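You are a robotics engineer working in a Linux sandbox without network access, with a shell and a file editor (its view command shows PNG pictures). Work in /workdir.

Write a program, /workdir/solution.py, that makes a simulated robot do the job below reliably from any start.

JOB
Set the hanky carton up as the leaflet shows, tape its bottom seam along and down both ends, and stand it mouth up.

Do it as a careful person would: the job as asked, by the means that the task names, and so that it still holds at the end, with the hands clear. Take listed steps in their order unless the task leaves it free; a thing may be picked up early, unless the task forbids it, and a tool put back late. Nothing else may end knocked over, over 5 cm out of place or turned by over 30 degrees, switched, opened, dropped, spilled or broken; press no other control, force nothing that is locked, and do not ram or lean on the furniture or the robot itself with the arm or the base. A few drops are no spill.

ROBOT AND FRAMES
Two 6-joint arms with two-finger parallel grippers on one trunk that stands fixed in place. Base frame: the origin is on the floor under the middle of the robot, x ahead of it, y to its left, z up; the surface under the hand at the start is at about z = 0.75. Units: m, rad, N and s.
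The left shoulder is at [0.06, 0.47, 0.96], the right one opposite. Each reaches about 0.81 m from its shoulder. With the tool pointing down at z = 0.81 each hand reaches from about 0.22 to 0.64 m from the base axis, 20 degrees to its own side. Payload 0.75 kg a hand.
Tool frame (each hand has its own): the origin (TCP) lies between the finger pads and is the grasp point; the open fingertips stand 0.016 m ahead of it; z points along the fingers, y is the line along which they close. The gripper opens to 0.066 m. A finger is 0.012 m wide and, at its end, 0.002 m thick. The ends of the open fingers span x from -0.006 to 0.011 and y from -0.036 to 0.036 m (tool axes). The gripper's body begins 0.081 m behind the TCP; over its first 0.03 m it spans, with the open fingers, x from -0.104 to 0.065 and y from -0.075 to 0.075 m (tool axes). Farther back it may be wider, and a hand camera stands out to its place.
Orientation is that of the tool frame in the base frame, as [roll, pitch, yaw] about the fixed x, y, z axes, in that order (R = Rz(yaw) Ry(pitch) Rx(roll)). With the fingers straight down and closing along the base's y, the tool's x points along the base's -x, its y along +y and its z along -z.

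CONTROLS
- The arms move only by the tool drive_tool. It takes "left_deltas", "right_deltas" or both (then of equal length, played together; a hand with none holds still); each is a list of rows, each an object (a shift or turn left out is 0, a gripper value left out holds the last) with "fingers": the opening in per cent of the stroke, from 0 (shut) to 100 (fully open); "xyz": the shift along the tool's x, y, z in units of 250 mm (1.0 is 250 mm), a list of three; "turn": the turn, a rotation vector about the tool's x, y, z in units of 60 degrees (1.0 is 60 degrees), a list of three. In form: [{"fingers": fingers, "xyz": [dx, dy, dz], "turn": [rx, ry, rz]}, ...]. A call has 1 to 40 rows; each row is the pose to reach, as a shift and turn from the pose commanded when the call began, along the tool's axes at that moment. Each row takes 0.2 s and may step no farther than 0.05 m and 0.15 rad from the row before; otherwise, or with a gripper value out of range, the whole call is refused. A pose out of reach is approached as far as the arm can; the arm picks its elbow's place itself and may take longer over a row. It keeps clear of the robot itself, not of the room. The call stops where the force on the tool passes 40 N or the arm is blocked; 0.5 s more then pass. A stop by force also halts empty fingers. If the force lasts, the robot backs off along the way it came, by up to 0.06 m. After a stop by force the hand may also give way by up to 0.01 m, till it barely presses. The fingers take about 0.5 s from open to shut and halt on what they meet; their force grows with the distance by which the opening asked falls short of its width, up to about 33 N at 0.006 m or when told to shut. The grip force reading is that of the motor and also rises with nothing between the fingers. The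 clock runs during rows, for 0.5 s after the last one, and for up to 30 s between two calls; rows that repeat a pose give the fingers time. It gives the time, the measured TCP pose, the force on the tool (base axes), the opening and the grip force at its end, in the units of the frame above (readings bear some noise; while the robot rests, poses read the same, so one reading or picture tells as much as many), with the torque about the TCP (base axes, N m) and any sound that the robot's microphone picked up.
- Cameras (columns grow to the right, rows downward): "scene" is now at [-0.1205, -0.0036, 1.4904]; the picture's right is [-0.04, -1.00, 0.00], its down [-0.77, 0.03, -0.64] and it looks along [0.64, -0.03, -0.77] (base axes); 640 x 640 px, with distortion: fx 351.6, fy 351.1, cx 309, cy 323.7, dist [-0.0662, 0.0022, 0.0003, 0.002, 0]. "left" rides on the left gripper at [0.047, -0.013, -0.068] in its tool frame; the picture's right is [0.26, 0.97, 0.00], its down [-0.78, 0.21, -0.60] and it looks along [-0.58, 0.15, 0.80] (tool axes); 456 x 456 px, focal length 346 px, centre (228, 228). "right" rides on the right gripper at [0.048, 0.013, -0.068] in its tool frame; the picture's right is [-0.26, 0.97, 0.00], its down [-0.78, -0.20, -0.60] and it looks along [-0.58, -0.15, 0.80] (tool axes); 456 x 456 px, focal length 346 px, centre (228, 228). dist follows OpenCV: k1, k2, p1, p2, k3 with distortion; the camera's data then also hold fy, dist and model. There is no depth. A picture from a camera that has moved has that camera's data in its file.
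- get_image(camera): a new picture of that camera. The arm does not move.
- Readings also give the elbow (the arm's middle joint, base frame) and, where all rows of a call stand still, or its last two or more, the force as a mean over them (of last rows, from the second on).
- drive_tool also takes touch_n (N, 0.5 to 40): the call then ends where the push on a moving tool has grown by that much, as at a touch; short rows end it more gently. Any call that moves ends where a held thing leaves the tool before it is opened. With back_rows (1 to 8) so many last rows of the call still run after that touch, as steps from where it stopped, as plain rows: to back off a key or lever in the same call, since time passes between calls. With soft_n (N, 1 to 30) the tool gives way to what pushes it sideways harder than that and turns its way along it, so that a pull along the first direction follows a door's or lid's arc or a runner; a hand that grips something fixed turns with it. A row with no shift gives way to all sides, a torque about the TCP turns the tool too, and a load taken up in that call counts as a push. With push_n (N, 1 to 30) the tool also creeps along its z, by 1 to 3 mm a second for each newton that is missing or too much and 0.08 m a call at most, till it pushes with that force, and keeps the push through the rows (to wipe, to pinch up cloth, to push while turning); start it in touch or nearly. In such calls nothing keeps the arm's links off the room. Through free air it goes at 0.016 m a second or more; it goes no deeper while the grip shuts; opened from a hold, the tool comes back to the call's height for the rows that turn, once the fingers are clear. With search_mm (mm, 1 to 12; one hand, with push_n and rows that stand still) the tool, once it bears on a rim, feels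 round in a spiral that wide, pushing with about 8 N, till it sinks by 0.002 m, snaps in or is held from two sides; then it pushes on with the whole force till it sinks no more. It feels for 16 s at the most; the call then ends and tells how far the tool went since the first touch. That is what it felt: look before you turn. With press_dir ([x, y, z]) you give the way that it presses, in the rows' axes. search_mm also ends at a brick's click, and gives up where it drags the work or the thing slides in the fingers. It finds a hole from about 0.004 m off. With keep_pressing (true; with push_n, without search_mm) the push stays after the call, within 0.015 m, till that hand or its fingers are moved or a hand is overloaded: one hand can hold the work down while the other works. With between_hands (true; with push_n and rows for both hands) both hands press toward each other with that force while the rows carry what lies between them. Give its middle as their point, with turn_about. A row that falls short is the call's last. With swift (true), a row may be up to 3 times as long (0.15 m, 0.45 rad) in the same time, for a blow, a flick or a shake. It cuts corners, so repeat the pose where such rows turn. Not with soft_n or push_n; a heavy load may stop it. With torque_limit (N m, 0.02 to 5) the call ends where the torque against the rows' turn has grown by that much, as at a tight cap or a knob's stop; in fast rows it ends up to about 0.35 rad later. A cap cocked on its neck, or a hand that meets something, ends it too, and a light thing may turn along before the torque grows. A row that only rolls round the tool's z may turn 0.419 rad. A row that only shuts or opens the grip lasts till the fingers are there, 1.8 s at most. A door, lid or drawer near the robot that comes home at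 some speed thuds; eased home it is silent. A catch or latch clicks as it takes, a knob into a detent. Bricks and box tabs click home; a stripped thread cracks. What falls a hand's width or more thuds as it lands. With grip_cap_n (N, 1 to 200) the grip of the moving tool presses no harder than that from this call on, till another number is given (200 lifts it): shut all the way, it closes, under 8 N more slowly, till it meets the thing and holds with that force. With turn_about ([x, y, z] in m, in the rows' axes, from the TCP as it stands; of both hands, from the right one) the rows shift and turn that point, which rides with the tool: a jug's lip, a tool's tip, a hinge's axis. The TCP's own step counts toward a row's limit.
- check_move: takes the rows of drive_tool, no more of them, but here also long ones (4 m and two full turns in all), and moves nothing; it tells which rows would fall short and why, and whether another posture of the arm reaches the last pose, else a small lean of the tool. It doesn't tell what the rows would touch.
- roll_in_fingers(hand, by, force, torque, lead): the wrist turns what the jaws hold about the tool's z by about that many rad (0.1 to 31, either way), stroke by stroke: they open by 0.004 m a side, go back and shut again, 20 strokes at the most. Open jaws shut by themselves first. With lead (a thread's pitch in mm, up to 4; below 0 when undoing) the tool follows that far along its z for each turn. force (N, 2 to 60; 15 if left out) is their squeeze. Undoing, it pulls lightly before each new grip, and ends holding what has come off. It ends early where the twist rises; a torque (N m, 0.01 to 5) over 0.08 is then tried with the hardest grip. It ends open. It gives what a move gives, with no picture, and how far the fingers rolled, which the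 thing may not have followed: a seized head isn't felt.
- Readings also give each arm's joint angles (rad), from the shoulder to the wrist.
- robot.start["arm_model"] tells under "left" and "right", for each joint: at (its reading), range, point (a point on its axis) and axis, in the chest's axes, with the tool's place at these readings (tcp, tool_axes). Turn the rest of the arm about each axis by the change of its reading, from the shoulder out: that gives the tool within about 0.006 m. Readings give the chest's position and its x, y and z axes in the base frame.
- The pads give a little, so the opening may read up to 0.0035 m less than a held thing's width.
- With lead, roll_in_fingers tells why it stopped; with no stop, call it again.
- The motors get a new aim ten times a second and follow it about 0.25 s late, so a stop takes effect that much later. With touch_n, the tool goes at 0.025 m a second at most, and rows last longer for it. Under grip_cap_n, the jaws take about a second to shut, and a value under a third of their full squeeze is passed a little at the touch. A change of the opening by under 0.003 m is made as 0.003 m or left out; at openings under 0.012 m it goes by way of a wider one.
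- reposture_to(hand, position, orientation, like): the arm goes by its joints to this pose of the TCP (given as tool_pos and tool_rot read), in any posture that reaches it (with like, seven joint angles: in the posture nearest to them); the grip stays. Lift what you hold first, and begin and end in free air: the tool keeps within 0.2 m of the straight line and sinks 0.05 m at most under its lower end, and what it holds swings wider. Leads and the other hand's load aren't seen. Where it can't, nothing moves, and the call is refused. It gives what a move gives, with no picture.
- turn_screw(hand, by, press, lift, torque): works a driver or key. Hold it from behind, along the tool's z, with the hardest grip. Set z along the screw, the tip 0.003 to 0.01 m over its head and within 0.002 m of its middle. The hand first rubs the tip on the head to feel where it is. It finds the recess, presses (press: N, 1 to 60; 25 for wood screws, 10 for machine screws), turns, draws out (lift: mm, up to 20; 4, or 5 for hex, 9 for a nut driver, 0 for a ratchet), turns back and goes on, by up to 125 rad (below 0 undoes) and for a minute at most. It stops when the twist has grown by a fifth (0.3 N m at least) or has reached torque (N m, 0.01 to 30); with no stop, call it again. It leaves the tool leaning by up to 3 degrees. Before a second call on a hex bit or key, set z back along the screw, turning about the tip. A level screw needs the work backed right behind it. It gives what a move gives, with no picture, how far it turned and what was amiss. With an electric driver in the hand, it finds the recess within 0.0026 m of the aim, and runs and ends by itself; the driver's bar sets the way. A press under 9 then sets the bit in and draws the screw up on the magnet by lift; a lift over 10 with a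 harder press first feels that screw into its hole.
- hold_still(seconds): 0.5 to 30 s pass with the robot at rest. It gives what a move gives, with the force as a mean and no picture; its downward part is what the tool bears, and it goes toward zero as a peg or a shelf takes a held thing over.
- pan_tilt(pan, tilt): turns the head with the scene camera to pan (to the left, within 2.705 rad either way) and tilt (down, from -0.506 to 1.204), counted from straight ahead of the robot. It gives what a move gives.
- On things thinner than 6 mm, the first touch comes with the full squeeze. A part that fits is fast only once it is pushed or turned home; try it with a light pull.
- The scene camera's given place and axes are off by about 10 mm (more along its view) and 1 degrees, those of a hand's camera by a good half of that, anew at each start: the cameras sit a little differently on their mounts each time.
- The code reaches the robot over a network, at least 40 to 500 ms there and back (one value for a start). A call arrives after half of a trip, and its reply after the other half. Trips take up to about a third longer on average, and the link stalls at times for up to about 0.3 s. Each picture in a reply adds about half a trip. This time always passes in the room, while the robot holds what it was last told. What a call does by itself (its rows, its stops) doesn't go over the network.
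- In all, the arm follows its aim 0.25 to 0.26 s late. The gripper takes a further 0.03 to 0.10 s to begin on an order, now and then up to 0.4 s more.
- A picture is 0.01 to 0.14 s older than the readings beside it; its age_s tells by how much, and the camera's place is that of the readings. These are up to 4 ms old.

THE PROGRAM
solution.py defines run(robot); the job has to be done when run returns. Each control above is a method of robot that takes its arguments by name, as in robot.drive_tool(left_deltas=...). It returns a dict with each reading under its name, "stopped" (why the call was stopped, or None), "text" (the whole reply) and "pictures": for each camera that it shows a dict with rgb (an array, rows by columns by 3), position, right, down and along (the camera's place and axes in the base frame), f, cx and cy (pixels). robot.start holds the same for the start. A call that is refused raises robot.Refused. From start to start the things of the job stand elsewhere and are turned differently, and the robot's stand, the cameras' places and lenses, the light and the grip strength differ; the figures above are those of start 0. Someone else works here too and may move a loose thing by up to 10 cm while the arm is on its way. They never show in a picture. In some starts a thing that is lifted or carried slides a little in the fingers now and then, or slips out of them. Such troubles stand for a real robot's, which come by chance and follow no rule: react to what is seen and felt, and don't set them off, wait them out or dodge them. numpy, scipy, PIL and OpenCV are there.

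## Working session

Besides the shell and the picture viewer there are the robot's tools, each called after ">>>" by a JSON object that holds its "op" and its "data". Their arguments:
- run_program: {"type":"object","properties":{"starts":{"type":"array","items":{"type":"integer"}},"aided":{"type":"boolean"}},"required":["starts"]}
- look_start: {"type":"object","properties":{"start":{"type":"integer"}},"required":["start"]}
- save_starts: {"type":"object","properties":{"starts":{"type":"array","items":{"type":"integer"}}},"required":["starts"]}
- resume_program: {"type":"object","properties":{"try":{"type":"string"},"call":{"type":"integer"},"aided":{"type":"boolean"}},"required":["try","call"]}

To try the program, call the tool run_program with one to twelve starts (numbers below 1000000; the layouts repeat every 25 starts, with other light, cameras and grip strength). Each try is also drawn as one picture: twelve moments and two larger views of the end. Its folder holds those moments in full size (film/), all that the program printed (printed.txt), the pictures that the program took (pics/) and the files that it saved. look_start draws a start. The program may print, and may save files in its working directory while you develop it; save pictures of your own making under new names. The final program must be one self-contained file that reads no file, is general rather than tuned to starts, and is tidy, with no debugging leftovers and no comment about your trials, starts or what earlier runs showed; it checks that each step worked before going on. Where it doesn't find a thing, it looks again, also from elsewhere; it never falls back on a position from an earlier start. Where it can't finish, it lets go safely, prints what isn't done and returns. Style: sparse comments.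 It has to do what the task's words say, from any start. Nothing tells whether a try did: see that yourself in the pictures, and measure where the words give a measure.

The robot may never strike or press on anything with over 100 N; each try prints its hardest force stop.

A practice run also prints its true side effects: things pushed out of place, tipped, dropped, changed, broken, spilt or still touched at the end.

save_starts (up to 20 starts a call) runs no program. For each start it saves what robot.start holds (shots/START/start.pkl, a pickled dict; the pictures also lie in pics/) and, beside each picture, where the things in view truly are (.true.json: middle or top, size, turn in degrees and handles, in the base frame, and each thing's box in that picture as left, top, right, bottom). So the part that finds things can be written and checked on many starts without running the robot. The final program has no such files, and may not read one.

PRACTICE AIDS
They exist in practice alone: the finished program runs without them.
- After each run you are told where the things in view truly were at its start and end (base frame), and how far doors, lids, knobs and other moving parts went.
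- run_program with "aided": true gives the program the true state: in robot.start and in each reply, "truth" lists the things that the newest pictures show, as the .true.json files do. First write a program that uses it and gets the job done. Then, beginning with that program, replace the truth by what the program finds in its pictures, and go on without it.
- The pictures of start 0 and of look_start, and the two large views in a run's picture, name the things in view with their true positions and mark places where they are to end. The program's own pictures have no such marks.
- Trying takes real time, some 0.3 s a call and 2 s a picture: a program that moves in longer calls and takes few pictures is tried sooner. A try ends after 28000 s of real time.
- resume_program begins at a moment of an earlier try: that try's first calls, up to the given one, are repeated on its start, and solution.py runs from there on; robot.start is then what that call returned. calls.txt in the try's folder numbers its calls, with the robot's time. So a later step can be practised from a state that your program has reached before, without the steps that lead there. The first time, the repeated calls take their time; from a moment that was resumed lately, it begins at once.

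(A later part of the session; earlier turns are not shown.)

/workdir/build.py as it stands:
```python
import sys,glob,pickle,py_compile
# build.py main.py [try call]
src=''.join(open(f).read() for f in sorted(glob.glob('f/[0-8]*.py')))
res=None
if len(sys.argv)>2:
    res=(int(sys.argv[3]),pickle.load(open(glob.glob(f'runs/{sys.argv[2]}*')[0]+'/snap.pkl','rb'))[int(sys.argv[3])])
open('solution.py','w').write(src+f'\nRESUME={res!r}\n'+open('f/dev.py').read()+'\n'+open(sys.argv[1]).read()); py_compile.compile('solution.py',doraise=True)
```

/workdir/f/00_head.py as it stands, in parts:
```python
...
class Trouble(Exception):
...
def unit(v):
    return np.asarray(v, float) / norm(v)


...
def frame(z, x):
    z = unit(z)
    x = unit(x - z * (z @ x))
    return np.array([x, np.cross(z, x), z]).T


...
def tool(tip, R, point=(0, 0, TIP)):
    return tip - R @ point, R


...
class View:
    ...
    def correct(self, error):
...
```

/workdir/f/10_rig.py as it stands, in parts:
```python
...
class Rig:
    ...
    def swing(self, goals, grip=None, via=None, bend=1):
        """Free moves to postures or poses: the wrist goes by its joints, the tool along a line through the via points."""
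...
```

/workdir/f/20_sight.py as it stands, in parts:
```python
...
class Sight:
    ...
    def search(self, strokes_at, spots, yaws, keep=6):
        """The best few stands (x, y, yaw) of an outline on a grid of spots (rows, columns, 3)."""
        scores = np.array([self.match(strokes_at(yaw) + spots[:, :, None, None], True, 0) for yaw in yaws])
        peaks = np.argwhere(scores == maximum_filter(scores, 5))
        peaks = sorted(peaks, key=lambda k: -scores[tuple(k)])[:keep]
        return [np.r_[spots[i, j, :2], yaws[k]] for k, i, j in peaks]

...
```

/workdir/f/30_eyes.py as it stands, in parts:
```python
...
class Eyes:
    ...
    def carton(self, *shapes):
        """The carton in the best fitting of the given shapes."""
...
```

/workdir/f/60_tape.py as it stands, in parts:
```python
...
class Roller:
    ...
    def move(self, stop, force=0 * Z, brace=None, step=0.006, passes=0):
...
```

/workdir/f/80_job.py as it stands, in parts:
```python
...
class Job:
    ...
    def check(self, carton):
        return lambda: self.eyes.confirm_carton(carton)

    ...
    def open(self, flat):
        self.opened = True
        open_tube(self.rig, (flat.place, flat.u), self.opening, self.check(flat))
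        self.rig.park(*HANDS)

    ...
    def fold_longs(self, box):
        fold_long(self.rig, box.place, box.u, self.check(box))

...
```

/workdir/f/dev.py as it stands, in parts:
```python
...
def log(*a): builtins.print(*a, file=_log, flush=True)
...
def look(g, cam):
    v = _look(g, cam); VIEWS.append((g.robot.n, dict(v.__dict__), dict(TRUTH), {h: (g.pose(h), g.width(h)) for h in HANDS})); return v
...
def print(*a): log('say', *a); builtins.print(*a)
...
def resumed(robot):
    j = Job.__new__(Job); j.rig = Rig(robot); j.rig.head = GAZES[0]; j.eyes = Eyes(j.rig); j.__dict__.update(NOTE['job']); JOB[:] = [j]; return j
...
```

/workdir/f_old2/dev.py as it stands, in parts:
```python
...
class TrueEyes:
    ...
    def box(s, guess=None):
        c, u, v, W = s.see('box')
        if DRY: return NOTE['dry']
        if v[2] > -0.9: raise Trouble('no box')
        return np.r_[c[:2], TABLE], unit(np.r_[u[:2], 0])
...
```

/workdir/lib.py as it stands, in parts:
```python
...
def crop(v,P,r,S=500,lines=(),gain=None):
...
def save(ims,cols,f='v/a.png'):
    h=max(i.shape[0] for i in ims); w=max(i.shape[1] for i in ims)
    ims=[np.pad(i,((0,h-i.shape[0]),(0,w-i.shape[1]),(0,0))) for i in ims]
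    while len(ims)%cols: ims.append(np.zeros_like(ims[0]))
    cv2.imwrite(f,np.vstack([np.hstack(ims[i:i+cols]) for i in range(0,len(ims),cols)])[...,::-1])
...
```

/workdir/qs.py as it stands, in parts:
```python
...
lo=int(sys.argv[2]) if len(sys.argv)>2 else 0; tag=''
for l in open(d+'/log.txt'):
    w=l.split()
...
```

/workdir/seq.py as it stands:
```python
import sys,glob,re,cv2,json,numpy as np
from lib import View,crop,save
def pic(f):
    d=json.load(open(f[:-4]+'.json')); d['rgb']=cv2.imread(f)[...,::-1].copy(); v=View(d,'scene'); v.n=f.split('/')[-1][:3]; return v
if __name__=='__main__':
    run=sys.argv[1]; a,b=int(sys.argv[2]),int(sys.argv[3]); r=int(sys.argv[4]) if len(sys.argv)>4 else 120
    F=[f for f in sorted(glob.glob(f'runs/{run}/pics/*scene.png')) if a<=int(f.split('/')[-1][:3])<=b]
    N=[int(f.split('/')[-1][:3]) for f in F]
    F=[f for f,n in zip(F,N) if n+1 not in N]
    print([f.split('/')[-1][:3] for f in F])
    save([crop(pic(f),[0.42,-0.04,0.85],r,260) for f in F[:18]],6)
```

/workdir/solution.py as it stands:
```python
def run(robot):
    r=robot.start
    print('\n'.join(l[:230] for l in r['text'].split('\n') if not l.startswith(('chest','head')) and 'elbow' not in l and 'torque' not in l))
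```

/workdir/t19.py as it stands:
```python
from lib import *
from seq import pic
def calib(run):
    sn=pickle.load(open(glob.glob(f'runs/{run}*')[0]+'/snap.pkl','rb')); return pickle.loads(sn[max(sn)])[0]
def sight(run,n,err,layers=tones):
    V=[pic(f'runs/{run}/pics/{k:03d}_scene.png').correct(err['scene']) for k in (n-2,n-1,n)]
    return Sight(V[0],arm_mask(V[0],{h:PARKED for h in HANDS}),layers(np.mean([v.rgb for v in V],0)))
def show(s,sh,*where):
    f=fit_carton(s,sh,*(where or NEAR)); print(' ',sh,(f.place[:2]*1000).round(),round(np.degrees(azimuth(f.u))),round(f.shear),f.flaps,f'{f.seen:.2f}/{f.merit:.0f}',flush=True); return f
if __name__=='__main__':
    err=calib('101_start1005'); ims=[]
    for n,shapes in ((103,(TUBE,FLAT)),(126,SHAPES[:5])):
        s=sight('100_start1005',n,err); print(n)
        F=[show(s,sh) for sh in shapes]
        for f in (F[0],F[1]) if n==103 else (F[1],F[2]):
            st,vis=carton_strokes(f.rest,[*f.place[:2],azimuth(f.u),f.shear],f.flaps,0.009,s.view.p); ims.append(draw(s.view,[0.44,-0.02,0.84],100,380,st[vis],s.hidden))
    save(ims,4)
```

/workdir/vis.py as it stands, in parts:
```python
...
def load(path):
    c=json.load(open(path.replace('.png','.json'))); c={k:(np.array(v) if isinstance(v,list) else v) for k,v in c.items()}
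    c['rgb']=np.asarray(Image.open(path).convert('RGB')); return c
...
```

```bash
cd /workdir && grep -l "as far as the arm" runs/0[7-9]*/log.txt runs/101*/log.txt 2>/dev/null | wc -l; ls -d runs/0[7-9]* runs/101* | wc -l; grep -H -B2 "as far as the arm" runs/0[7-9]*/log.txt runs/101*/log.txt | grep -E "as far" | sed -E 's/runs\///; s/\/log.txt//; s/out of reach, approached as far as the arm can//' | cut -c1-190 | head -24
cat > t22.py <<'E'
from lib import *
import sys
R=pickle.load(open('runs/101_start1003/rec.pkl','rb'))
for n,r,sent,hs in R:
    if 88<=n<=99 and 'right' in hs: print(n,np.delete(r['right_joint angles'],2))
E
python3 t22.py; ./LL 101_start1003 86 100 | cut -c1-100 | head -16
```

```text
13
76
074_start27:  !! 385 drive_tool right hand : row 1 (row 1: the arm is stretched; short by 0.007 m and 0.0 rad)
074_start27:  !! 387 drive_tool right hand : row 1 (row 1: the arm is stretched; short by 0.008 m and 0.017 rad)
074_start27:  !! 436 drive_tool right hand : row 1 (row 1: joint 5 at its end (1 is at the shoulder); short by 0.004 m and 0.0 rad)
074_start27:  !! 438 drive_tool right hand : row 1 (row 1: joint 5 at its end (1 is at the shoulder); short by 0.01 m and 0.017 rad)
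074_start27:  !! 487 drive_tool right hand : row 1 (row 1: joint 5 at its end (1 is at the shoulder); short by 0.004 m and 0.0 rad)
074_start27:  !! 489 drive_tool right hand : row 1 (row 1: joint 5 at its end (1 is at the shoulder); short by 0.009 m and 0.017 rad)
074_start27:  !! 539 drive_tool right hand : row 1 (row 1: joint 5 at its end (1 is at the shoulder); short by 0.004 m and 0.0 rad)
074_start27:  !! 541 drive_tool right hand : row 1 (row 1: joint 5 at its end (1 is at the shoulder); short by 0.009 m and 0.017 rad)
074_start27:  !! 591 drive_tool right hand : row 1 (row 1: joint 5 at its end (1 is at the shoulder); short by 0.004 m and 0.0 rad)
074_start27:  !! 593 drive_tool right hand : row 1 (row 1: joint 5 at its end (1 is at the shoulder); short by 0.009 m and 0.017 rad)
074_start31:  !! 334 drive_tool right hand : row 1 (row 1: the arm is stretched; short by 0.01 m and 0.0 rad)
074_start31:  !! 336 drive_tool right hand : row 1 (row 1: the arm is stretched; short by 0.011 m and 0.0 rad)
074_start31:  !! 337 drive_tool right hand : row 31 (row 31: joint 6 at its end (1 is at the shoulder); short by 0.018 m and 0.087 rad)
074_start31:  !! 338 drive_tool right hand : row 4 (row 4: the arm can't take that pose from this posture; short by 0.001 m and 0.157 rad)
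074_start31:  !! 386 drive_tool right hand : row 1 (row 1: joint 5 at its end (1 is at the shoulder); short by 0.006 m and 0.0 rad)
074_start31:  !! 388 drive_tool right hand : row 1 (row 1: joint 5 at its end (1 is at the shoulder); short by 0.009 m and 0.0 rad)
074_start31:  !! 437 drive_tool right hand : row 1 (row 1: joint 5 at its end (1 is at the shoulder); short by 0.004 m and 0.0 rad)
074_start31:  !! 439 drive_tool right hand : row 1 (row 1: joint 5 at its end (1 is at the shoulder); short by 0.009 m and 0.017 rad)
074_start31:  !! 500 drive_tool right hand : row 1 (row 1: joint 5 at its end (1 is at the shoulder); short by 0.042 m and 0.017 rad)
074_start31:  !! 502 drive_tool right hand : row 1 (row 1: joint 5 at its end (1 is at the shoulder); short by 0.011 m and 0.017 rad)
074_start31:  !! 562 drive_tool right hand : row 1 (row 1: joint 5 at its end (1 is at the shoulder); short by 0.042 m and 0.017 rad)
074_start31:  !! 564 drive_tool right hand : row 1 (row 1: joint 5 at its end (1 is at the shoulder); short by 0.008 m and 0.017 rad)
074_start46:  !! 391 drive_tool right hand : row 1 (row 1: the arm is stretched; short by 0.019 m and 0.0 rad)
074_start46:  !! 393 drive_tool right hand : row 1 (row 1: the arm is stretched; short by 0.008 m and 0.017 rad)
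91 [ 1.279  0.616  2.128  0.709 -1.239 -1.813]
92 [ 1.279  0.618  2.128  0.71  -1.236 -1.801]
94 [ 1.283  0.456  2.155  0.752 -1.141 -1.895]
95 [ 0.63   0.627  0.927  0.588  1.257 -0.944]
96 [ 0.63   0.628  1.004  0.607  1.192 -0.993]
97 [ 0.628  0.641  1.026  0.618  1.161 -1.007]
99 [ 0.456  0.41   1.192  0.641  1.316 -1.114]
86 see lying [415 6] -91 W88 [0 0 0 0] q0.36/223 d[5 -2] 0 W=87   (9s)
say step stand
-- stand_up
87 sw r[267 -61 906] e[3 -2 -3] F[-1 -3 3] w50 W=87  [410 11 751] -91/0
90 see lying [415 6] -91 W88 [0 0 0 0] q0.36/188 d[5 -2] 1 W=87   (6s)
  !! deck 91 right -0.002
92 m r[314 -23 890] e[2 -0 -4] F[-0 -1 -2] W=87  [410 11 751] -91/0
93 g r[314 -22 892] e[2 -0 -3] F[-1 -1 -0] w2 W=87  [410 11 751] -91/0
94 m r[313 -24 943] e[1 -2 -2] F[0 3 -4] W=86  [405 9 800] -92/2
95 sw r[475 -35 1012] e[1 -2 -6] F[-6 -3 -2] w2 W=86  [325 4 916] -92/91
96 m r[475 -35 988] e[1 -2 -5] F[-0 1 1] W=86 bB=-2 [325 4 892] -92/91
97 m r[477 -34 976] e[3 -1 -2] F[1 0 1] W=86 bB=-2 [327 7 880] -92/91
98 g r[477 -33 975] e[2 -0 -3] F[-0 0 1] w30 W=86  [325 7 875] -92/90
99 m r[479 -135 1041] e[2 -2 -4] F[5 2 0] W=86  [325 7 875] -92/90
```

```bash
cd /workdir && grep -H "can't take that pose" runs/*/log.txt | sed -E 's/runs\///; s/\/log.txt//; s/out of reach, approached as far as the arm can//; s/the arm can.t take that pose from this posture//' | cut -c1-130 | awk -F_ '$1>=60' | head -12; grep -H "as far as the arm" runs/0[89]*/log.txt runs/101*/log.txt | sed -E 's/runs\///; s/\/log.txt//; s/out of reach, approached as far as the arm can//' | cut -c1-160 | head
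cat > t23.py <<'E'
from lib import *
import sys
sn=pickle.load(open('runs/101_start1003/snap.pkl','rb'))
err,sent,aim,trim,NOTE,T,push,drag,load=pickle.loads(sn[94])
class R:
    Refused=Exception
    def drive_tool(s,**k): raise SystemExit
g=Rig.__new__(Rig); g.error,g.sent,g.aim,g.trim,g.push,g.drag,g.load=err,sent,aim,trim,push,drag,load; g.sag=NOTE['_sag']
g.told_joints=lambda h:NOTE['_q'][h]
def send(rows,grip,options):
    q=NOTE['_q']['right']
    for k,ps in enumerate(rows['right']):
        q=ik('right',*ps,q); print(k+1,q,(ps[0]*1000).round())
    raise SystemExit
g.send=send
p=aim['right'][0]-0.05*Z
end=fk('right',np.array([0.63,0.627,0.927,0.588,1.257,-0.944])+err['right'][6:])[:2]
g.swing({'right':end},via={'right':[p+0.13*Z,(p+end[0]-0.04*Z)/2+0.11*Z]})
E
python3 t23.py
```

```text
069_start13:  !! 231 drive_tool right hand : row 17 (row 17: ; short by 0.003 m and 0.052 rad)
074_start31:  !! 338 drive_tool right hand : row 4 (row 4: ; short by 0.001 m and 0.157 rad)
075_start31:  !! 213 drive_tool right hand : row 11 (row 11: ; short by 0.012 m and 0.087 rad)
076_start109:  !! 232 drive_tool right hand : row 11 (row 11: ; short by 0.01 m and 0.07 rad)
077_start107:  !! 49 drive_tool right hand : row 20 (row 20: ; short by 0.008 m and 0.035 rad)
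077_start107:  !! 56 drive_tool right hand : row 20 (row 20: ; short by 0.008 m and 0.035 rad)
077_start107:  !! 63 drive_tool right hand : row 19 (row 19: ; short by 0.007 m and 0.017 rad)
077_start107:  !! 160 drive_tool right hand : row 3 (row 3: ; short by 0.006 m and 0.0 rad)
077_start110:  !! 205 drive_tool right hand : row 3 (row 3: ; short by 0.011 m and 0.035 rad)
077_start110:  !! 206 drive_tool right hand : row 1 (row 1: ; short by 0.014 m and 0.087 rad)
077_start110:  !! 237 drive_tool right hand : row 3 (row 3: ; short by 0.009 m and 0.035 rad)
077_start110:  !! 238 drive_tool right hand : row 1 (row 1: ; short by 0.006 m and 0.035 rad)
080_start111:  !! 247 drive_tool right hand : row 1 (row 1: joint 5 at its end (1 is at the shoulder); short by 0.023 m and 0.017 rad)
080_start111:  !! 249 drive_tool right hand : row 1 (row 1: joint 5 at its end (1 is at the shoulder); short by 0.006 m and 0.017 rad)
080_start111:  !! 276 drive_tool right hand : row 1 (row 1: joint 5 at its end (1 is at the shoulder); short by 0.023 m and 0.017 rad)
080_start111:  !! 278 drive_tool right hand : row 1 (row 1: joint 5 at its end (1 is at the shoulder); short by 0.006 m and 0.017 rad)
080_start111:  !! 308 drive_tool right hand : row 1 (row 1: joint 2, 5 at its end (1 is at the shoulder); short by 0.01 m and 0.0 rad)
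080_start111:  !! 335 drive_tool right hand : row 1 (row 1: joint 5 at its end (1 is at the shoulder); short by 0.022 m and 0.017 rad)
080_start111:  !! 337 drive_tool right hand : row 1 (row 1: joint 5 at its end (1 is at the shoulder); short by 0.007 m and 0.017 rad)
080_start111:  !! 362 drive_tool right hand : row 1 (row 1: joint 5 at its end (1 is at the shoulder); short by 0.023 m and 0.017 rad)
080_start111:  !! 364 drive_tool right hand : row 1 (row 1: joint 5 at its end (1 is at the shoulder); short by 0.005 m and 0.017 rad)
080_start111:  !! 391 drive_tool right hand : row 1 (row 1: joint 5 at its end (1 is at the shoulder); short by 0.022 m and 0.017 rad)
1 [ 1.265  0.341  2.177  0.736 -0.997 -1.831] [317. -31. 963.]
2 [ 1.239  0.253  2.183  0.726 -0.847 -1.772] [316. -31. 979.]
3 [ 1.211  0.174  2.171  0.716 -0.698 -1.713] [316. -29. 997.]
4 [ 1.176  0.1    2.145  0.705 -0.533 -1.648] [ 316.  -28. 1018.]
5 [ 1.137  0.041  2.113  0.694 -0.369 -1.583] [ 316.  -28. 1035.]
6 [ 1.062  0.036  2.045  0.682 -0.189 -1.512] [ 333.  -29. 1040.]
7 [ 0.989  0.07   1.963  0.67  -0.01  -1.441] [ 352.  -29. 1033.]
8 [ 0.92   0.099  1.867  0.658  0.17  -1.371] [ 370.  -30. 1036.]
9 [ 0.855  0.139  1.756  0.646  0.349 -1.3  ] [ 387.  -31. 1041.]
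10 [ 0.796  0.202  1.633  0.633  0.529 -1.229] [ 405.  -32. 1040.]
11 [ 0.748  0.277  1.508  0.622  0.693 -1.164] [ 421.  -34. 1034.]
12 [ 0.703  0.373  1.351  0.61   0.873 -1.093] [ 438.  -35. 1028.]
13 [ 0.667  0.473  1.187  0.599  1.037 -1.028] [ 454.  -36. 1022.]
14 [ 0.64   0.577  1.014  0.589  1.187 -0.969] [ 468.  -38. 1017.]
15 [ 0.628  0.634  0.918  0.584  1.261 -0.94 ] [ 475.  -38. 1014.]
```

```bash
cd /workdir && awk '$1>=150 && $1<=215 {printf "%s:%s:%s ", $1,int($2),substr($4,1,3)}' runs/100_start1006/calls.txt; echo; ./LL 101_start1006 150 215 | grep -A24 -E "^-- fold_long" | cut -c1-190 | head -24
cat > t24.py <<'E'
from t19 import *
e=pickle.load(open('cal1006.pkl','rb'))
S=sight('100_start1006',178,e); f=show(S,CREASED)
ims=[crop(pic(f'runs/100_start1006/pics/{n}_scene.png').correct(e['scene']),[0.38,-0.1,0.94],70,400) for n in (165,178,182,206)]
save(ims,4)
E
python3 t24.py
```

```text
150:319:get 151:319:get 152:319:get 153:325:dri 154:326:dri 155:329:dri 156:330:dri 157:332:dri 158:332:get 159:332:get 160:332:get 161:341:dri 162:341:get 163:341:get 164:342:get 165:348:dri 166:349:dri 167:350:dri 168:352:dri 169:353:dri 170:354:dri 171:355:dri 172:357:dri 173:358:dri 174:359:dri 175:360:dri 176:360:dri 177:361:dri 178:362:dri 179:364:dri 180:365:dri 181:367:dri 182:371:dri 183:372:rep 184:373:rep 185:373:get 186:373:get 187:373:get 188:387:dri 189:390:dri 190:390:get 191:390:get 192:390:get 193:397:dri 194:399:dri 195:400:dri 196:402:dri 197:403:dri 198:403:get 199:404:get 200:404:get 201:413:dri 202:413:get 203:414:get 204:414:get 205:420:dri 206:421:dri 207:423:dri 208:424:dri 209:425:dri 210:427:dri 211:429:dri 212:429:get 213:429:get 214:430:get 215:438:dri 
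-- fold_long
161 sw l[453 30 1047] e[0 1 -2] F[-4 3 -2] w12 r[320 -221 1054] e[-2 -1 5] F[2 1 1] w12 W=87 lB=91 rB=91 [342 -142 875] -41/90
164 see bottom up [395 -93] -41 W87 [ 0 90  0 90] q0.53/393 d[4 -5] 1 W=87 lB=91 rB=91  (7s)
166 m l[463 -6 997] e[3 -1 0] F[2 -2 2] W=87 lB=91 rB=91 [342 -142 875] -41/90
167 m l[439 -26 998] e[-5 -2 -2] F[-2 5 -2] W=87 bB=5 fB=5 lB=91 rB=91 [342 -145 876] -40/89
168 m l[438 -33 994] e[7 5 -2] F[-2 9 0] W=87 bB=15 fB=15 lB=91 rB=91 [345 -141 875] -42/90
169 m l[434 -38 994] e[7 4 1] F[4 3 3] W=87 bB=16 fB=35 lB=91 rB=91 fT=5 [341 -144 875] -43/90
170 m l[429 -41 991] e[6 6 2] F[3 3 5] W=87 bB=18 fB=57 lB=91 rB=91 fT=8 [337 -148 875] -42/90
171 m l[428 -43 988] e[8 7 3] F[4 3 7] W=87 bB=22 fB=76 lB=91 rB=91 fT=8 [337 -148 875] -42/90
172 m l[422 -47 980] e[4 6 -1] F[4 4 10] W=87 bB=26 fB=90 lB=91 rB=91 fT=10 [333 -152 874] -42/90
173 m l[414 -56 969] e[0 1 -4] F[6 -1 9] W=87 bB=55 fB=90 lB=91 rB=91 fT=10 [333 -152 874] -42/90
174 m l[408 -62 950] e[-3 -1 -5] F[3 2 12] W=87 bB=90 fB=90 lB=91 rB=91 bT=-2 fT=12 [331 -154 874] -42/89
175 m l[413 -3 1029] e[1 0 -2] F[4 -5 1] W=89 bB=46 fB=50 lB=91 rB=91 [332 -151 875] -43/90
178 see bottom up [386 -104] -43 W90 [48 90 45 90] q0.60/404 d[5 -5] 1 W=89 bB=46 fB=50 lB=91 rB=91  (7s)
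say step tape_seam
179 sw r[433 -355 1128] e[-1 -2 0] F[-3 -1 -2] w12 W=89 bB=46 fB=50 lB=91 rB=91 [332 -151 875] -43/90
-- hold_lid
180 sw l[350 -72 1014] e[-1 1 -5] F[-0 1 0] w66 W=89 bB=46 fB=50 lB=91 rB=91 [332 -151 875] -43/90
183 see bottom up [385 -104] -43 W90 [48 84 45 87] q0.51/252 d[5 -5] 1 W=89 bB=46 fB=50 lB=91 rB=91  (5s)
185 m l[351 -72 1010] e[-0 -0 -4] F[0 -2 1] W=89 bB=46 fB=50 lB=91 rB=91 [332 -151 875] -43/90
186 m l[354 -72 950] e[3 -0 1] F[1 -3 18] W=89 bB=90 fB=90 lB=91 rB=91 [332 -151 875] -43/90
187 m l[353 -72 950] e[2 -0 1] F[0 -1 21] W=89 bB=90 fB=90 lB=91 rB=91 [332 -151 875] -43/90
190 see bottom up [386 -104] -43 W90 [90 90 90 90] q0.46/179 d[5 -5] 1 W=89 bB=90 fB=90 lB=91 rB=91  (10s)
193 see gun [505 -342] 9 d[5 -4] 8.0/0 (11s)
  ('bottom up', 88, (0, 90, 0, 90)) [393. -95.] -41 87 [ 0 90  0 90] 0.51/382
```

View /workdir/v/a.png

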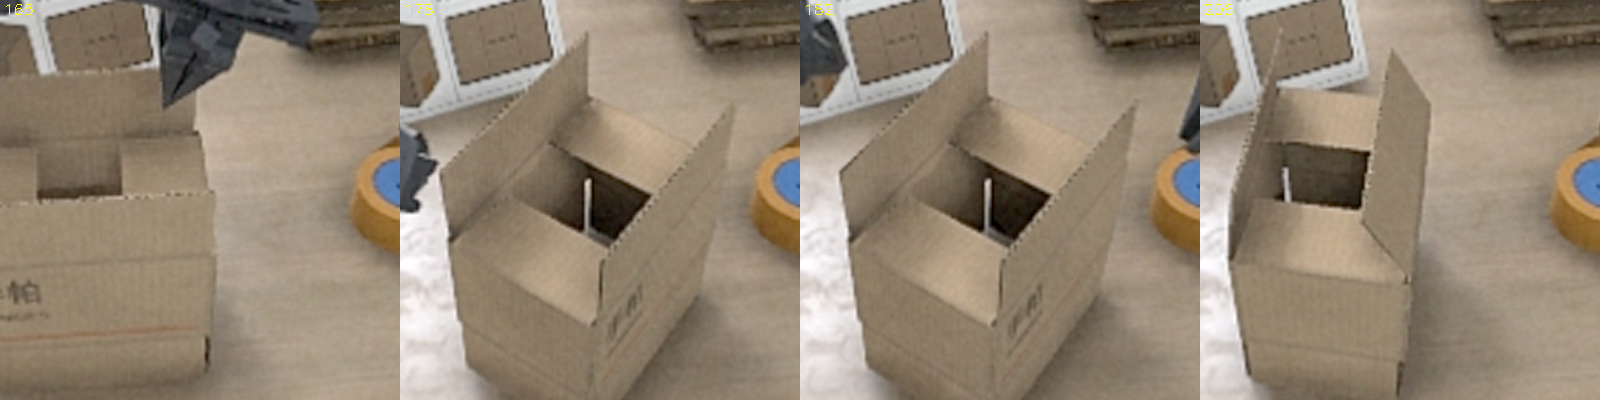

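```bash
cd /workdir && cat > t25.py <<'E'
import glob,re,sys
for f in sorted(sum((glob.glob(f'runs/{r}*/log.txt') for r in sys.argv[1:]),[])):
    L=open(f).read().split('\n')
    for i,l in enumerate(L):
        if l=='-- fold_long':
            out=[];P=[]
            for m in L[i+3:]:
                if ' see ' in m or m.startswith('say'): break
                if ' m ' not in m: continue
                g=lambda k:(re.search(k+r'=(-?\d+)',m) or [0,0])[1]
                out.append(f"{g('bB')}/{g('fB')}"); P.append([int(x) for x in re.search(r'\[(-?\d+) (-?\d+) \d+\] (-?\d+)/',m).groups()]+[g('W'),g('lB'),g('rB')])
            if P: print(f[5:-8].replace('_start','/'),*P[0][3:],'|',' '.join(out[2:-1]),'| d',*[b-a for a,b in zip(P[0][:3],P[-1][:3])])
E
python3 t25.py 080 085 086 087 088 089 090 091 092 101 | head -50
```

```text
080/102 87 92 91 | 15/15 24/31 28/53 37/75 64/90 90/90 | d -8 -5 -4
080/106 87 91 91 | 15/15 23/30 26/51 29/75 37/90 56/90 81/90 | d -13 -10 -3
080/107 87 91 91 | 15/17 22/35 23/58 29/79 39/90 55/90 80/90 | d -11 -9 -2
080/110 87 92 92 | 14/16 24/32 30/55 41/76 64/90 90/90 | d -8 -9 -1
080/111 87 91 91 | 14/15 21/32 23/54 24/78 32/90 63/90 90/90 | d -6 -9 -1
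080/114 87 91 91 | 12/18 16/33 25/56 60/73 90/90 | d -1 3 -1
080/115 88 92 92 | 15/15 18/33 20/58 22/79 26/90 41/90 67/90 90/90 | d -8 -7 -2
080/117 87 91 92 | 14/13 18/28 25/53 60/78 90/90 | d -4 -1 1
080/118 87 92 92 | 14/17 18/37 19/63 22/87 23/90 26/90 30/90 41/90 57/90 90/90 | d -14 -10 0
080/119 87 90 91 | 16/17 22/33 24/55 30/78 52/90 77/90 90/90 | d -8 -2 -4
092/120 87 92 91 | 15/17 21/38 22/62 25/84 39/90 67/90 90/90 | d -7 -5 -1
092/121 87 90 91 | 15/16 21/34 22/56 39/77 77/90 90/91 | d -5 -4 -2
092/122 87 91 92 | 14/17 24/33 27/54 30/74 44/90 67/90 90/90 | d -9 -8 -2
092/123 87 92 91 | 16/18 20/37 25/60 40/83 66/90 90/90 | d -9 -4 -4
092/124 87 91 92 | 14/16 21/33 24/57 32/79 48/90 70/90 90/90 | d -8 -5 -3
092/127 88 92 92 | 15/14 16/34 29/58 59/80 90/90 | d -6 -1 -2
092/130 88 92 92 | 17/15 25/31 37/53 60/75 90/90 | d -4 0 -3
092/132 87 91 91 | 14/15 20/32 22/52 23/74 23/90 27/90 31/90 59/90 90/90 | d -9 -11 -2
092/140 88 92 92 | 15/16 22/32 23/55 24/78 32/90 62/90 90/90 | d -5 -6 -1
092/142 87 92 92 | 14/13 16/29 22/55 46/76 90/90 | d -6 -3 0
101/1003 87 93 91 | 17/17 25/35 29/59 43/81 66/90 90/90 | d -11 -9 -3
101/1005 87 91 92 | 14/15 18/31 24/54 58/73 90/90 | d -5 0 0
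101/1006 87 91 91 | 15/15 16/35 18/57 22/76 26/90 55/90 90/90 | d -10 -9 -2
```

```bash
cd /workdir && grep -n -B3 -A1 "^-- fold_long" runs/092_start132/log.txt | cut -c1-140 | head; cat > m/f1.py <<'E'
def fold_long(rig, place, u, check, D=0.035):
    v = np.cross(Z, u)
    ahead = {'left': unit(u - 0.4 * v), 'right': unit(v - u)}
    crease = {h: place - SIDE[h] * v * (SHORT / 2 + 0.011) + Z * (FLAP + HIGH + 0.002) for h in HANDS}

    def ray(h, angle):
        return Z * np.cos(rad(angle)) + SIDE[h] * v * np.sin(rad(angle))

    def off(angle):
        return D * np.clip((70 - angle) / 35, 0, 1)

    def pose(h, angle, r, lead=0, back=0):
        tip = crease[h] + r * ray(h, angle) + lead * ray(h, angle + 90) - back * ahead[h] - SIDE[h] * off(angle) * u
        return tool(tip, frame(ahead[h] * np.cos(rad(50)) - Z * np.sin(rad(50)), -Z))

    def bent(h):
        p, R = rig.pose(h)
        d = p + TIP * R[:, 2] - crease[h]
        return np.degrees(np.arctan2(SIDE[h] * v @ d, d[2]))

    rig.swing({h: pose(h, -18, 0.11, back=0.03) for h in HANDS}, 0.012)
    rig.move({h: pose(h, -25, 0.058) for h in HANDS}, passes=1)
    rig.move({h: pose(h, 0, 0.056) for h in HANDS}, step=0.01, push={h: 3 * (ray(h, 90) + SIDE[h] * u * D / 0.075) for h in HANDS})
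    angles, force = {h: bent(h) for h in HANDS}, {h: 4 for h in HANDS}
    while min(angles.values()) < 76 and max(force.values()) < 11:
        rig.move({h: pose(h, min(a, 76) + 4, 0.055 - 0.00008 * a, 0.011) for h, a in angles.items()}, step=0.008,
                 push={h: force[h] * (ray(h, a + 90) + SIDE[h] * u * off(a) / 0.06) for h, a in angles.items()})
        rig.look('scene'); log('say', force, {h: round(bent(h)) for h in HANDS}, angles_())
        for h in HANDS:
            force[h] += 2 * (angles[h] < 76 and bent(h) < angles[h] + 5)
            angles[h] = bent(h)
    rig.move({h: [pose(h, a - 45, 0.05), pose(h, a - 70, 0.09, back=0.04)] for h, a in angles.items()}, step=0.02)
angles_=angles
def main(robot):
    j=resumed(robot); box=j.eyes.carton(CREASED)
    fold_long(j.rig,box.place,box.u,None)
    j.eyes.carton(FOLDED)
E
N=$(grep -B3 "^-- fold_long" runs/092_start132/log.txt | grep " see " | cut -d' ' -f1); echo $N; python3 build.py m/f1.py 092_start132 $N && echo ok
```

```text
145-203 481s m l[335 53 1051] e[-2 1 3] F[2 -3 1] W=87 lB=91 rB=91 [341 -137 875] -40/90
146-206 481s see bottom up [391 -93] -40 W86 [-3 93  3 90] q0.48/354 d[2 -11] 1 W=87 lB=91 rB=91  (8s)
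147-say step fold_longs
148:-- fold_long
149-207 493s sw l[445 31 1049] e[-2 1 0] F[-4 3 -1] w12 r[318 -224 1054] e[-1 -3 5] F[3 1 1] w12 W=87 lB=91 rB=91 [341 -137 875] -40/90
206
ok
```

>>> {"op": "resume_program", "data": {"try": "092_start132", "call": 206, "aided": true}}

```text
start 132: the program ran to its end; ended at 509 s after 21 calls; force stops 0; side effects: none; picture: runs/103_start132/film.png
truly, at the start (base frame, m): hanky carton left bottom flap middle [0.294, -0.066, 0.757], turned to 0.0 degrees (shut 90.0, open 0.0); hanky carton front bottom flap middle [0.329, -0.065, 0.751], turned to 0.0 degrees (shut 90.0, open 0.0); hanky carton back bottom flap middle [0.468, -0.047, 0.76], turned to 0.0 degrees (shut 90.0, open 0.0); hanky carton left wall middle [0.283, 0.021, 0.757], turned to 2.0 degrees (shut 90.0, open 0.0); hanky carton back top flap middle [0.446, 0.132, 0.76], turned to 0.0 degrees (shut 90.0, open 0.0); blue tape gun middle [0.383, -0.261, 0.779], turned -14.0 degrees; hanky carton front top flap middle [0.307, 0.115, 0.751], turned to 0.0 degrees (shut 90.0, open 0.0); hanky carton left top flap middle [0.273, 0.107, 0.757], turned to 0.0 degrees (shut 90.0, open 0.0); hanky carton back wall middle [0.457, 0.042, 0.76], turned to 178.0 degrees (shut 90.0, open 0.0); marker pen middle [0.505, 0.375, 0.759], turned 7.0 degrees; carton leaflet middle [0.68, 0.101, 0.883], turned -91.0 degrees; new tape roll middle [0.505, 0.465, 0.774], turned -90.0 degrees
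truly, at the end (base frame, m): hanky carton middle [0.303, -0.16, 0.875], turned -46.0 degrees; hanky carton front bottom flap middle [0.322, -0.141, 0.954], turned to 49.0 degrees (shut 90.0, open 0.0); hanky carton back bottom flap middle [0.406, -0.068, 0.966], turned to 8.2 degrees (shut 90.0, open 0.0); hanky carton right bottom flap middle [0.407, -0.161, 0.926], turned to 91.4 degrees (shut 90.0, open 0.0); hanky carton left bottom flap middle [0.305, -0.062, 0.927], turned to 90.7 degrees (shut 90.0, open 0.0); hanky carton back wall middle [0.409, -0.064, 0.875], turned to 92.8 degrees (shut 90.0, open 0.0); hanky carton left wall middle [0.282, -0.036, 0.875], turned to 87.2 degrees (shut 90.0, open 0.0); hanky carton front top flap middle [0.303, -0.159, 0.785], turned to 1.3 degrees (shut 90.0, open 0.0); hanky carton back top flap middle [0.41, -0.063, 0.785], turned to -1.1 degrees (shut 90.0, open 0.0); hanky carton left top flap middle [0.282, -0.036, 0.788], turned to 0.3 degrees (shut 90.0, open 0.0); carton leaflet middle [0.68, 0.101, 0.883], turned -91.0 degrees; blue tape gun middle [0.387, -0.395, 0.779], turned -9.0 degrees
truly, parts that move: hanky carton left bottom flap turns from 90 (shut) to 0 (open) degrees: 0 at the start, 0 to 157.4 on the way, 90.7 at the end; hanky carton front bottom flap turns from 90 (shut) to 0 (open) degrees: 0 at the start, -1.2 to 90.4 on the way, 49 at the end; hanky carton back bottom flap turns from 90 (shut) to 0 (open) degrees: 0 at the start, -3.9 to 21 on the way, 8.2 at the end; hanky carton left wall turns from 90 (shut) to 0 (open) degrees: 2 at the start, 2 to 135.1 on the way, 87.2 at the end; hanky carton back top flap turns from 90 (shut) to 0 (open) degrees: 0 at the start, -4 to 1.3 on the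 way, -1.1 at the end; hanky carton front top flap turns from 90 (shut) to 0 (open) degrees: 0 at the start, -0.1 to 8 on the way, 1.3 at the end; hanky carton left top flap turns from 90 (shut) to 0 (open) degrees: 0 at the start, 0 to 0.5 on the way, 0.3 at the end; hanky carton back wall turns from 90 (shut) to 0 (open) degrees: 178 at the start, 45 to 178 on the way, 92.8 at the end
```

```bash
cd /workdir && grep -E "^say|see |!!" runs/103*/log.txt | cut -c1-170 | head -20
```

```text
209 482s see bottom up [390 -93] -40 W86 [-3 93  3 90] q0.49/367 d[2 -11] 1 W=87 lB=91 rB=91  (7s)
say {'left': 4, 'right': 4} {'left': 24, 'right': 19} W=91 bB=18 fB=15 lB=91 rB=91 [338 -135 875] -46/90
say {'left': np.int64(4), 'right': np.int64(4)} {'left': 31, 'right': 37} W=90 bB=21 fB=36 lB=91 rB=91 fT=4 [336 -137 875] -47/90
say {'left': np.int64(4), 'right': np.int64(4)} {'left': 40, 'right': 58} W=90 bB=21 fB=62 lB=91 rB=91 bT=-4 fT=8 [332 -141 875] -47/90
say {'left': np.int64(4), 'right': np.int64(4)} {'left': 59, 'right': 81} W=93 bB=17 fB=87 lB=91 rB=91 fT=8 [322 -157 875] -45/90
say {'left': np.int64(4), 'right': np.int64(4)} {'left': 76, 'right': 86} W=93 bB=17 fB=90 lB=91 rB=91 fT=6 [318 -162 875] -44/90
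227 508s see bottom up [357 -121] -46 W87 [45 93 12 90] q0.54/356 d[2 -10] 0 W=87 bB=8 fB=49 lB=91 rB=91  (7s)
```

```bash
cd /workdir && python3 - <<'E'
p='f/55_fold.py'; s=open(p).read()
i=s.index('def fold_long(')
s=s[:i]+'''def fold_long(rig, place, u, flaps, check):
    """Pushes each long flap down square to its face. The back one waits until the right hand pins the carton by the front one."""
    v = np.cross(Z, u)
    ahead = {'left': unit(u - 0.4 * v), 'right': unit(v - u)}
    crease = {h: place - SIDE[h] * v * (SHORT / 2 + 0.011) + Z * (FLAP + HIGH + 0.002) for h in HANDS}
    start = {'left': max(flaps[2], 0), 'right': max(flaps[0], 0)}

    def ray(h, angle):
        return Z * np.cos(rad(angle)) + SIDE[h] * v * np.sin(rad(angle))

    def pose(h, angle, r, lead=0, back=0):
        tip = crease[h] + r * ray(h, angle) + lead * ray(h, angle + 90) - back * ahead[h]
        return tool(tip, frame(ahead[h] * np.cos(rad(50)) - Z * np.sin(rad(50)), -Z))

    def bent(h):
        p, R = rig.pose(h)
        d = p + TIP * R[:, 2] - crease[h]
        return np.degrees(np.arctan2(SIDE[h] * v @ d, d[2]))

    rig.swing({h: pose(h, -18, 0.11, back=0.03) for h in HANDS}, 0.012)
    check()
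    rig.move({h: pose(h, a - 25, 0.058) for h, a in start.items()}, passes=1)
    touch = 3 if max(start.values()) < 20 else 1
    rig.move({h: pose(h, a, 0.056) for h, a in start.items()}, step=0.01, push={h: touch * ray(h, a + 90) for h, a in start.items()})
    angles, force = {h: bent(h) for h in HANDS}, {h: 4 for h in HANDS}
    while min(angles.values()) < 76 and max(force.values()) < 13:
        poses = {h: pose(h, min(a, 76) + 4, 0.055 - 0.00008 * a, 0.011) for h, a in angles.items()}
        push = {h: force[h] * ray(h, a + 90) for h, a in angles.items()}
        waits = 16 < angles['right'] < 76 and (angles['right'] > 25 or angles['left'] > 25)
        if waits:
            poses['left'], push['left'] = pose('left', start['left'] + 5 * touch, 0.055), -push['right'] * [1, 1, 0]
        elif angles['right'] >= 76:
            push['right'] = -push['left'] * [1, 1, 0] - 10 * Z
        rig.move(poses, step=0.008, push=push)
        for h in HANDS[waits:]:
            force[h] += 2 * (angles[h] < 76 and bent(h) < angles[h] + 5)
        angles = {h: bent(h) for h in HANDS}
    rig.move({h: [pose(h, a - 45, 0.05), pose(h, a - 70, 0.09, back=0.04)] for h, a in angles.items()}, step=0.02)
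    if min(angles.values()) < 76:
        raise Trouble('a long flap does not go down')
'''
s=s.replace("waits = 16 < angles['right'] < 76 and (angles['right'] > 25 or angles['left'] > 25)","waits = bool(25 < angles['right'] < 76)")
open(p,'w').write(s)
p='f/80_job.py'; s=open(p).read()
s=s.replace("fold_long(self.rig, box.place, box.u, self.check(box))","fold_long(self.rig, box.place, box.u, box.flaps, self.check(box))")
open(p,'w').write(s)
E
cat > m/f2.py <<'E'
def watched(rig):
    mv=rig.move
    def w(*a,**k):
        mv(*a,**k)
        if k.get('push'): rig.look('scene'); log('say',{h:rig.push[h].round(1).tolist() for h in HANDS},angles())
    rig.move=w
def main(robot):
    j=resumed(robot); box=j.eyes.carton(CREASED); watched(j.rig)
    fold_long(j.rig,box.place,box.u,box.flaps,lambda:0)
    j.eyes.carton(FOLDED)
E
python3 build.py m/f2.py 092_start132 206 && echo ok
```

```text
ok
```

>>> {"op": "resume_program", "data": {"try": "092_start132", "call": 206, "aided": true}}

```text
start 132: the program ran to its end; ended at 515 s after 34 calls; force stops 0; side effects: none; picture: runs/104_start132/film.png
truly, at the start (base frame, m): hanky carton left bottom flap middle [0.294, -0.066, 0.757], turned to 0.0 degrees (shut 90.0, open 0.0); hanky carton front bottom flap middle [0.329, -0.065, 0.751], turned to 0.0 degrees (shut 90.0, open 0.0); hanky carton back bottom flap middle [0.468, -0.047, 0.76], turned to 0.0 degrees (shut 90.0, open 0.0); hanky carton left wall middle [0.283, 0.021, 0.757], turned to 2.0 degrees (shut 90.0, open 0.0); hanky carton back top flap middle [0.446, 0.132, 0.76], turned to 0.0 degrees (shut 90.0, open 0.0); blue tape gun middle [0.383, -0.261, 0.779], turned -14.0 degrees; hanky carton front top flap middle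 [0.307, 0.115, 0.751], turned to 0.0 degrees (shut 90.0, open 0.0); hanky carton left top flap middle [0.273, 0.107, 0.757], turned to 0.0 degrees (shut 90.0, open 0.0); hanky carton back wall middle [0.457, 0.042, 0.76], turned to 178.0 degrees (shut 90.0, open 0.0); marker pen middle [0.505, 0.375, 0.759], turned 7.0 degrees; carton leaflet middle [0.68, 0.101, 0.883], turned -91.0 degrees; new tape roll middle [0.505, 0.465, 0.774], turned -90.0 degrees
truly, at the end (base frame, m): hanky carton middle [0.323, -0.154, 0.875], turned -41.0 degrees; hanky carton front bottom flap middle [0.342, -0.132, 0.952], turned to 52.9 degrees (shut 90.0, open 0.0); hanky carton back bottom flap middle [0.404, -0.063, 0.959], turned to 37.2 degrees (shut 90.0, open 0.0); hanky carton right bottom flap middle [0.425, -0.146, 0.926], turned to 91.6 degrees (shut 90.0, open 0.0); hanky carton left bottom flap middle [0.316, -0.054, 0.926], turned to 91.0 degrees (shut 90.0, open 0.0); hanky carton back wall middle [0.418, -0.047, 0.875], turned to 91.2 degrees (shut 90.0, open 0.0); hanky carton right wall middle [0.452, -0.169, 0.875], turned to 88.8 degrees (shut 90.0, open 0.0); hanky carton left wall middle [0.29, -0.031, 0.875], turned to 88.8 degrees (shut 90.0, open 0.0); hanky carton front top flap middle [0.324, -0.153, 0.785], turned to 1.9 degrees (shut 90.0, open 0.0); hanky carton back top flap middle [0.419, -0.046, 0.785], turned to -0.8 degrees (shut 90.0, open 0.0); hanky carton right top flap middle [0.451, -0.169, 0.788], turned to 1.0 degrees (shut 90.0, open 0.0); hanky carton left top flap middle [0.29, -0.031, 0.788], turned to 0.3 degrees (shut 90.0, open 0.0); blue tape gun middle [0.387, -0.395, 0.779], turned -9.0 degrees; carton leaflet middle [0.68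, 0.101, 0.883], turned -91.0 degrees
truly, parts that move: hanky carton left bottom flap turns from 90 (shut) to 0 (open) degrees: 0 at the start, 0 to 95.3 on the way, 91 at the end; hanky carton front bottom flap turns from 90 (shut) to 0 (open) degrees: 0 at the start, -1.1 to 90.5 on the way, 52.9 at the end; hanky carton back bottom flap turns from 90 (shut) to 0 (open) degrees: 0 at the start, -1.3 to 75.6 on the way, 37.2 at the end; hanky carton left wall turns from 90 (shut) to 0 (open) degrees: 2 at the start, 2 to 89 on the way, 88.8 at the end; hanky carton back top flap turns from 90 (shut) to 0 (open) degrees: 0 at the start, -3.2 to 1.9 on the way, -0.8 at the end; hanky carton front top flap turns from 90 (shut) to 0 (open) degrees: 0 at the start, 0 to 8.8 on the way, 1.9 at the end; hanky carton left top flap turns from 90 (shut) to 0 (open) degrees: 0 at the start, 0 to 0.3 on the way, 0.3 at the end; hanky carton back wall turns from 90 (shut) to 0 (open) degrees: 178 at the start, 91 to 178 on the way, 91.2 at the end
```

```bash
cd /workdir && grep -E "^say|see |!!" runs/104*/log.txt | cut -c1-170 | head -20
```

```text
209 482s see bottom up [391 -93] -40 W86 [-3 93  3 90] q0.48/358 d[2 -11] 1 W=87 lB=91 rB=91  (7s)
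say {'left': [-1.9, -2.3, -0.2], 'right': [1.9, 2.3, 0.0]} W=87 bB=5 fB=5 lB=91 rB=91 [338 -141 876] -39/90
say {'left': [-2.6, -3.0, -0.7], 'right': [2.6, 3.0, -0.1]} W=87 bB=15 fB=17 lB=91 rB=91 [340 -139 875] -40/90
say {'left': [-2.4, -2.9, -1.4], 'right': [2.5, 2.9, -1.2]} W=87 bB=22 fB=33 lB=91 rB=91 [339 -140 875] -41/90
say {'left': [-2.2, -2.5, 0.0], 'right': [2.2, 2.5, -2.2]} W=89 bB=16 fB=53 lB=91 rB=91 fT=3 [338 -141 875] -41/90
say {'left': [-1.6, -1.9, 0.0], 'right': [1.6, 1.9, -3.1]} W=88 bB=12 fB=73 lB=91 rB=91 fT=3 [337 -141 875] -41/90
say {'left': [-1.0, -1.1, 0.0], 'right': [1.0, 1.1, -3.7]} W=87 bB=10 fB=90 lB=91 rB=91 fT=6 [334 -144 875] -41/90
say {'left': [-2.4, -2.9, -1.4], 'right': [2.4, 2.9, -10.0]} W=87 bB=22 fB=90 lB=92 rB=91 fT=4 [336 -142 875] -41/90
say {'left': [-2.2, -2.6, -2.1], 'right': [2.2, 2.6, -10.0]} W=87 bB=24 fB=90 lB=94 rB=91 fT=5 [335 -143 875] -41/90
say {'left': [-2.1, -2.4, -2.4], 'right': [2.1, 2.4, -10.0]} W=87 bB=25 fB=90 lB=94 rB=91 fT=7 [333 -145 875] -41/90
say {'left': [-3.0, -3.5, -3.8], 'right': [3.0, 3.5, -10.0]} W=87 bB=26 fB=90 lB=94 rB=91 bT=-3 fT=8 [332 -146 875] -40/90
say {'left': [-2.8, -3.3, -4.2], 'right': [2.8, 3.3, -10.0]} W=87 bB=43 fB=90 lB=95 rB=92 bT=-3 fT=9 [331 -147 875] -40/90
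say {'left': [-2.2, -2.6, -5.0], 'right': [2.2, 2.6, -10.0]} W=87 bB=76 fB=90 lB=95 rB=92 bT=-3 fT=9 [331 -147 875] -40/90
240 514s see bottom up [372 -110] -41 W88 [48 96 39 90] q0.56/382 d[2 -10] 0 W=89 bB=37 fB=53 lB=91 rB=92  (6s)
```

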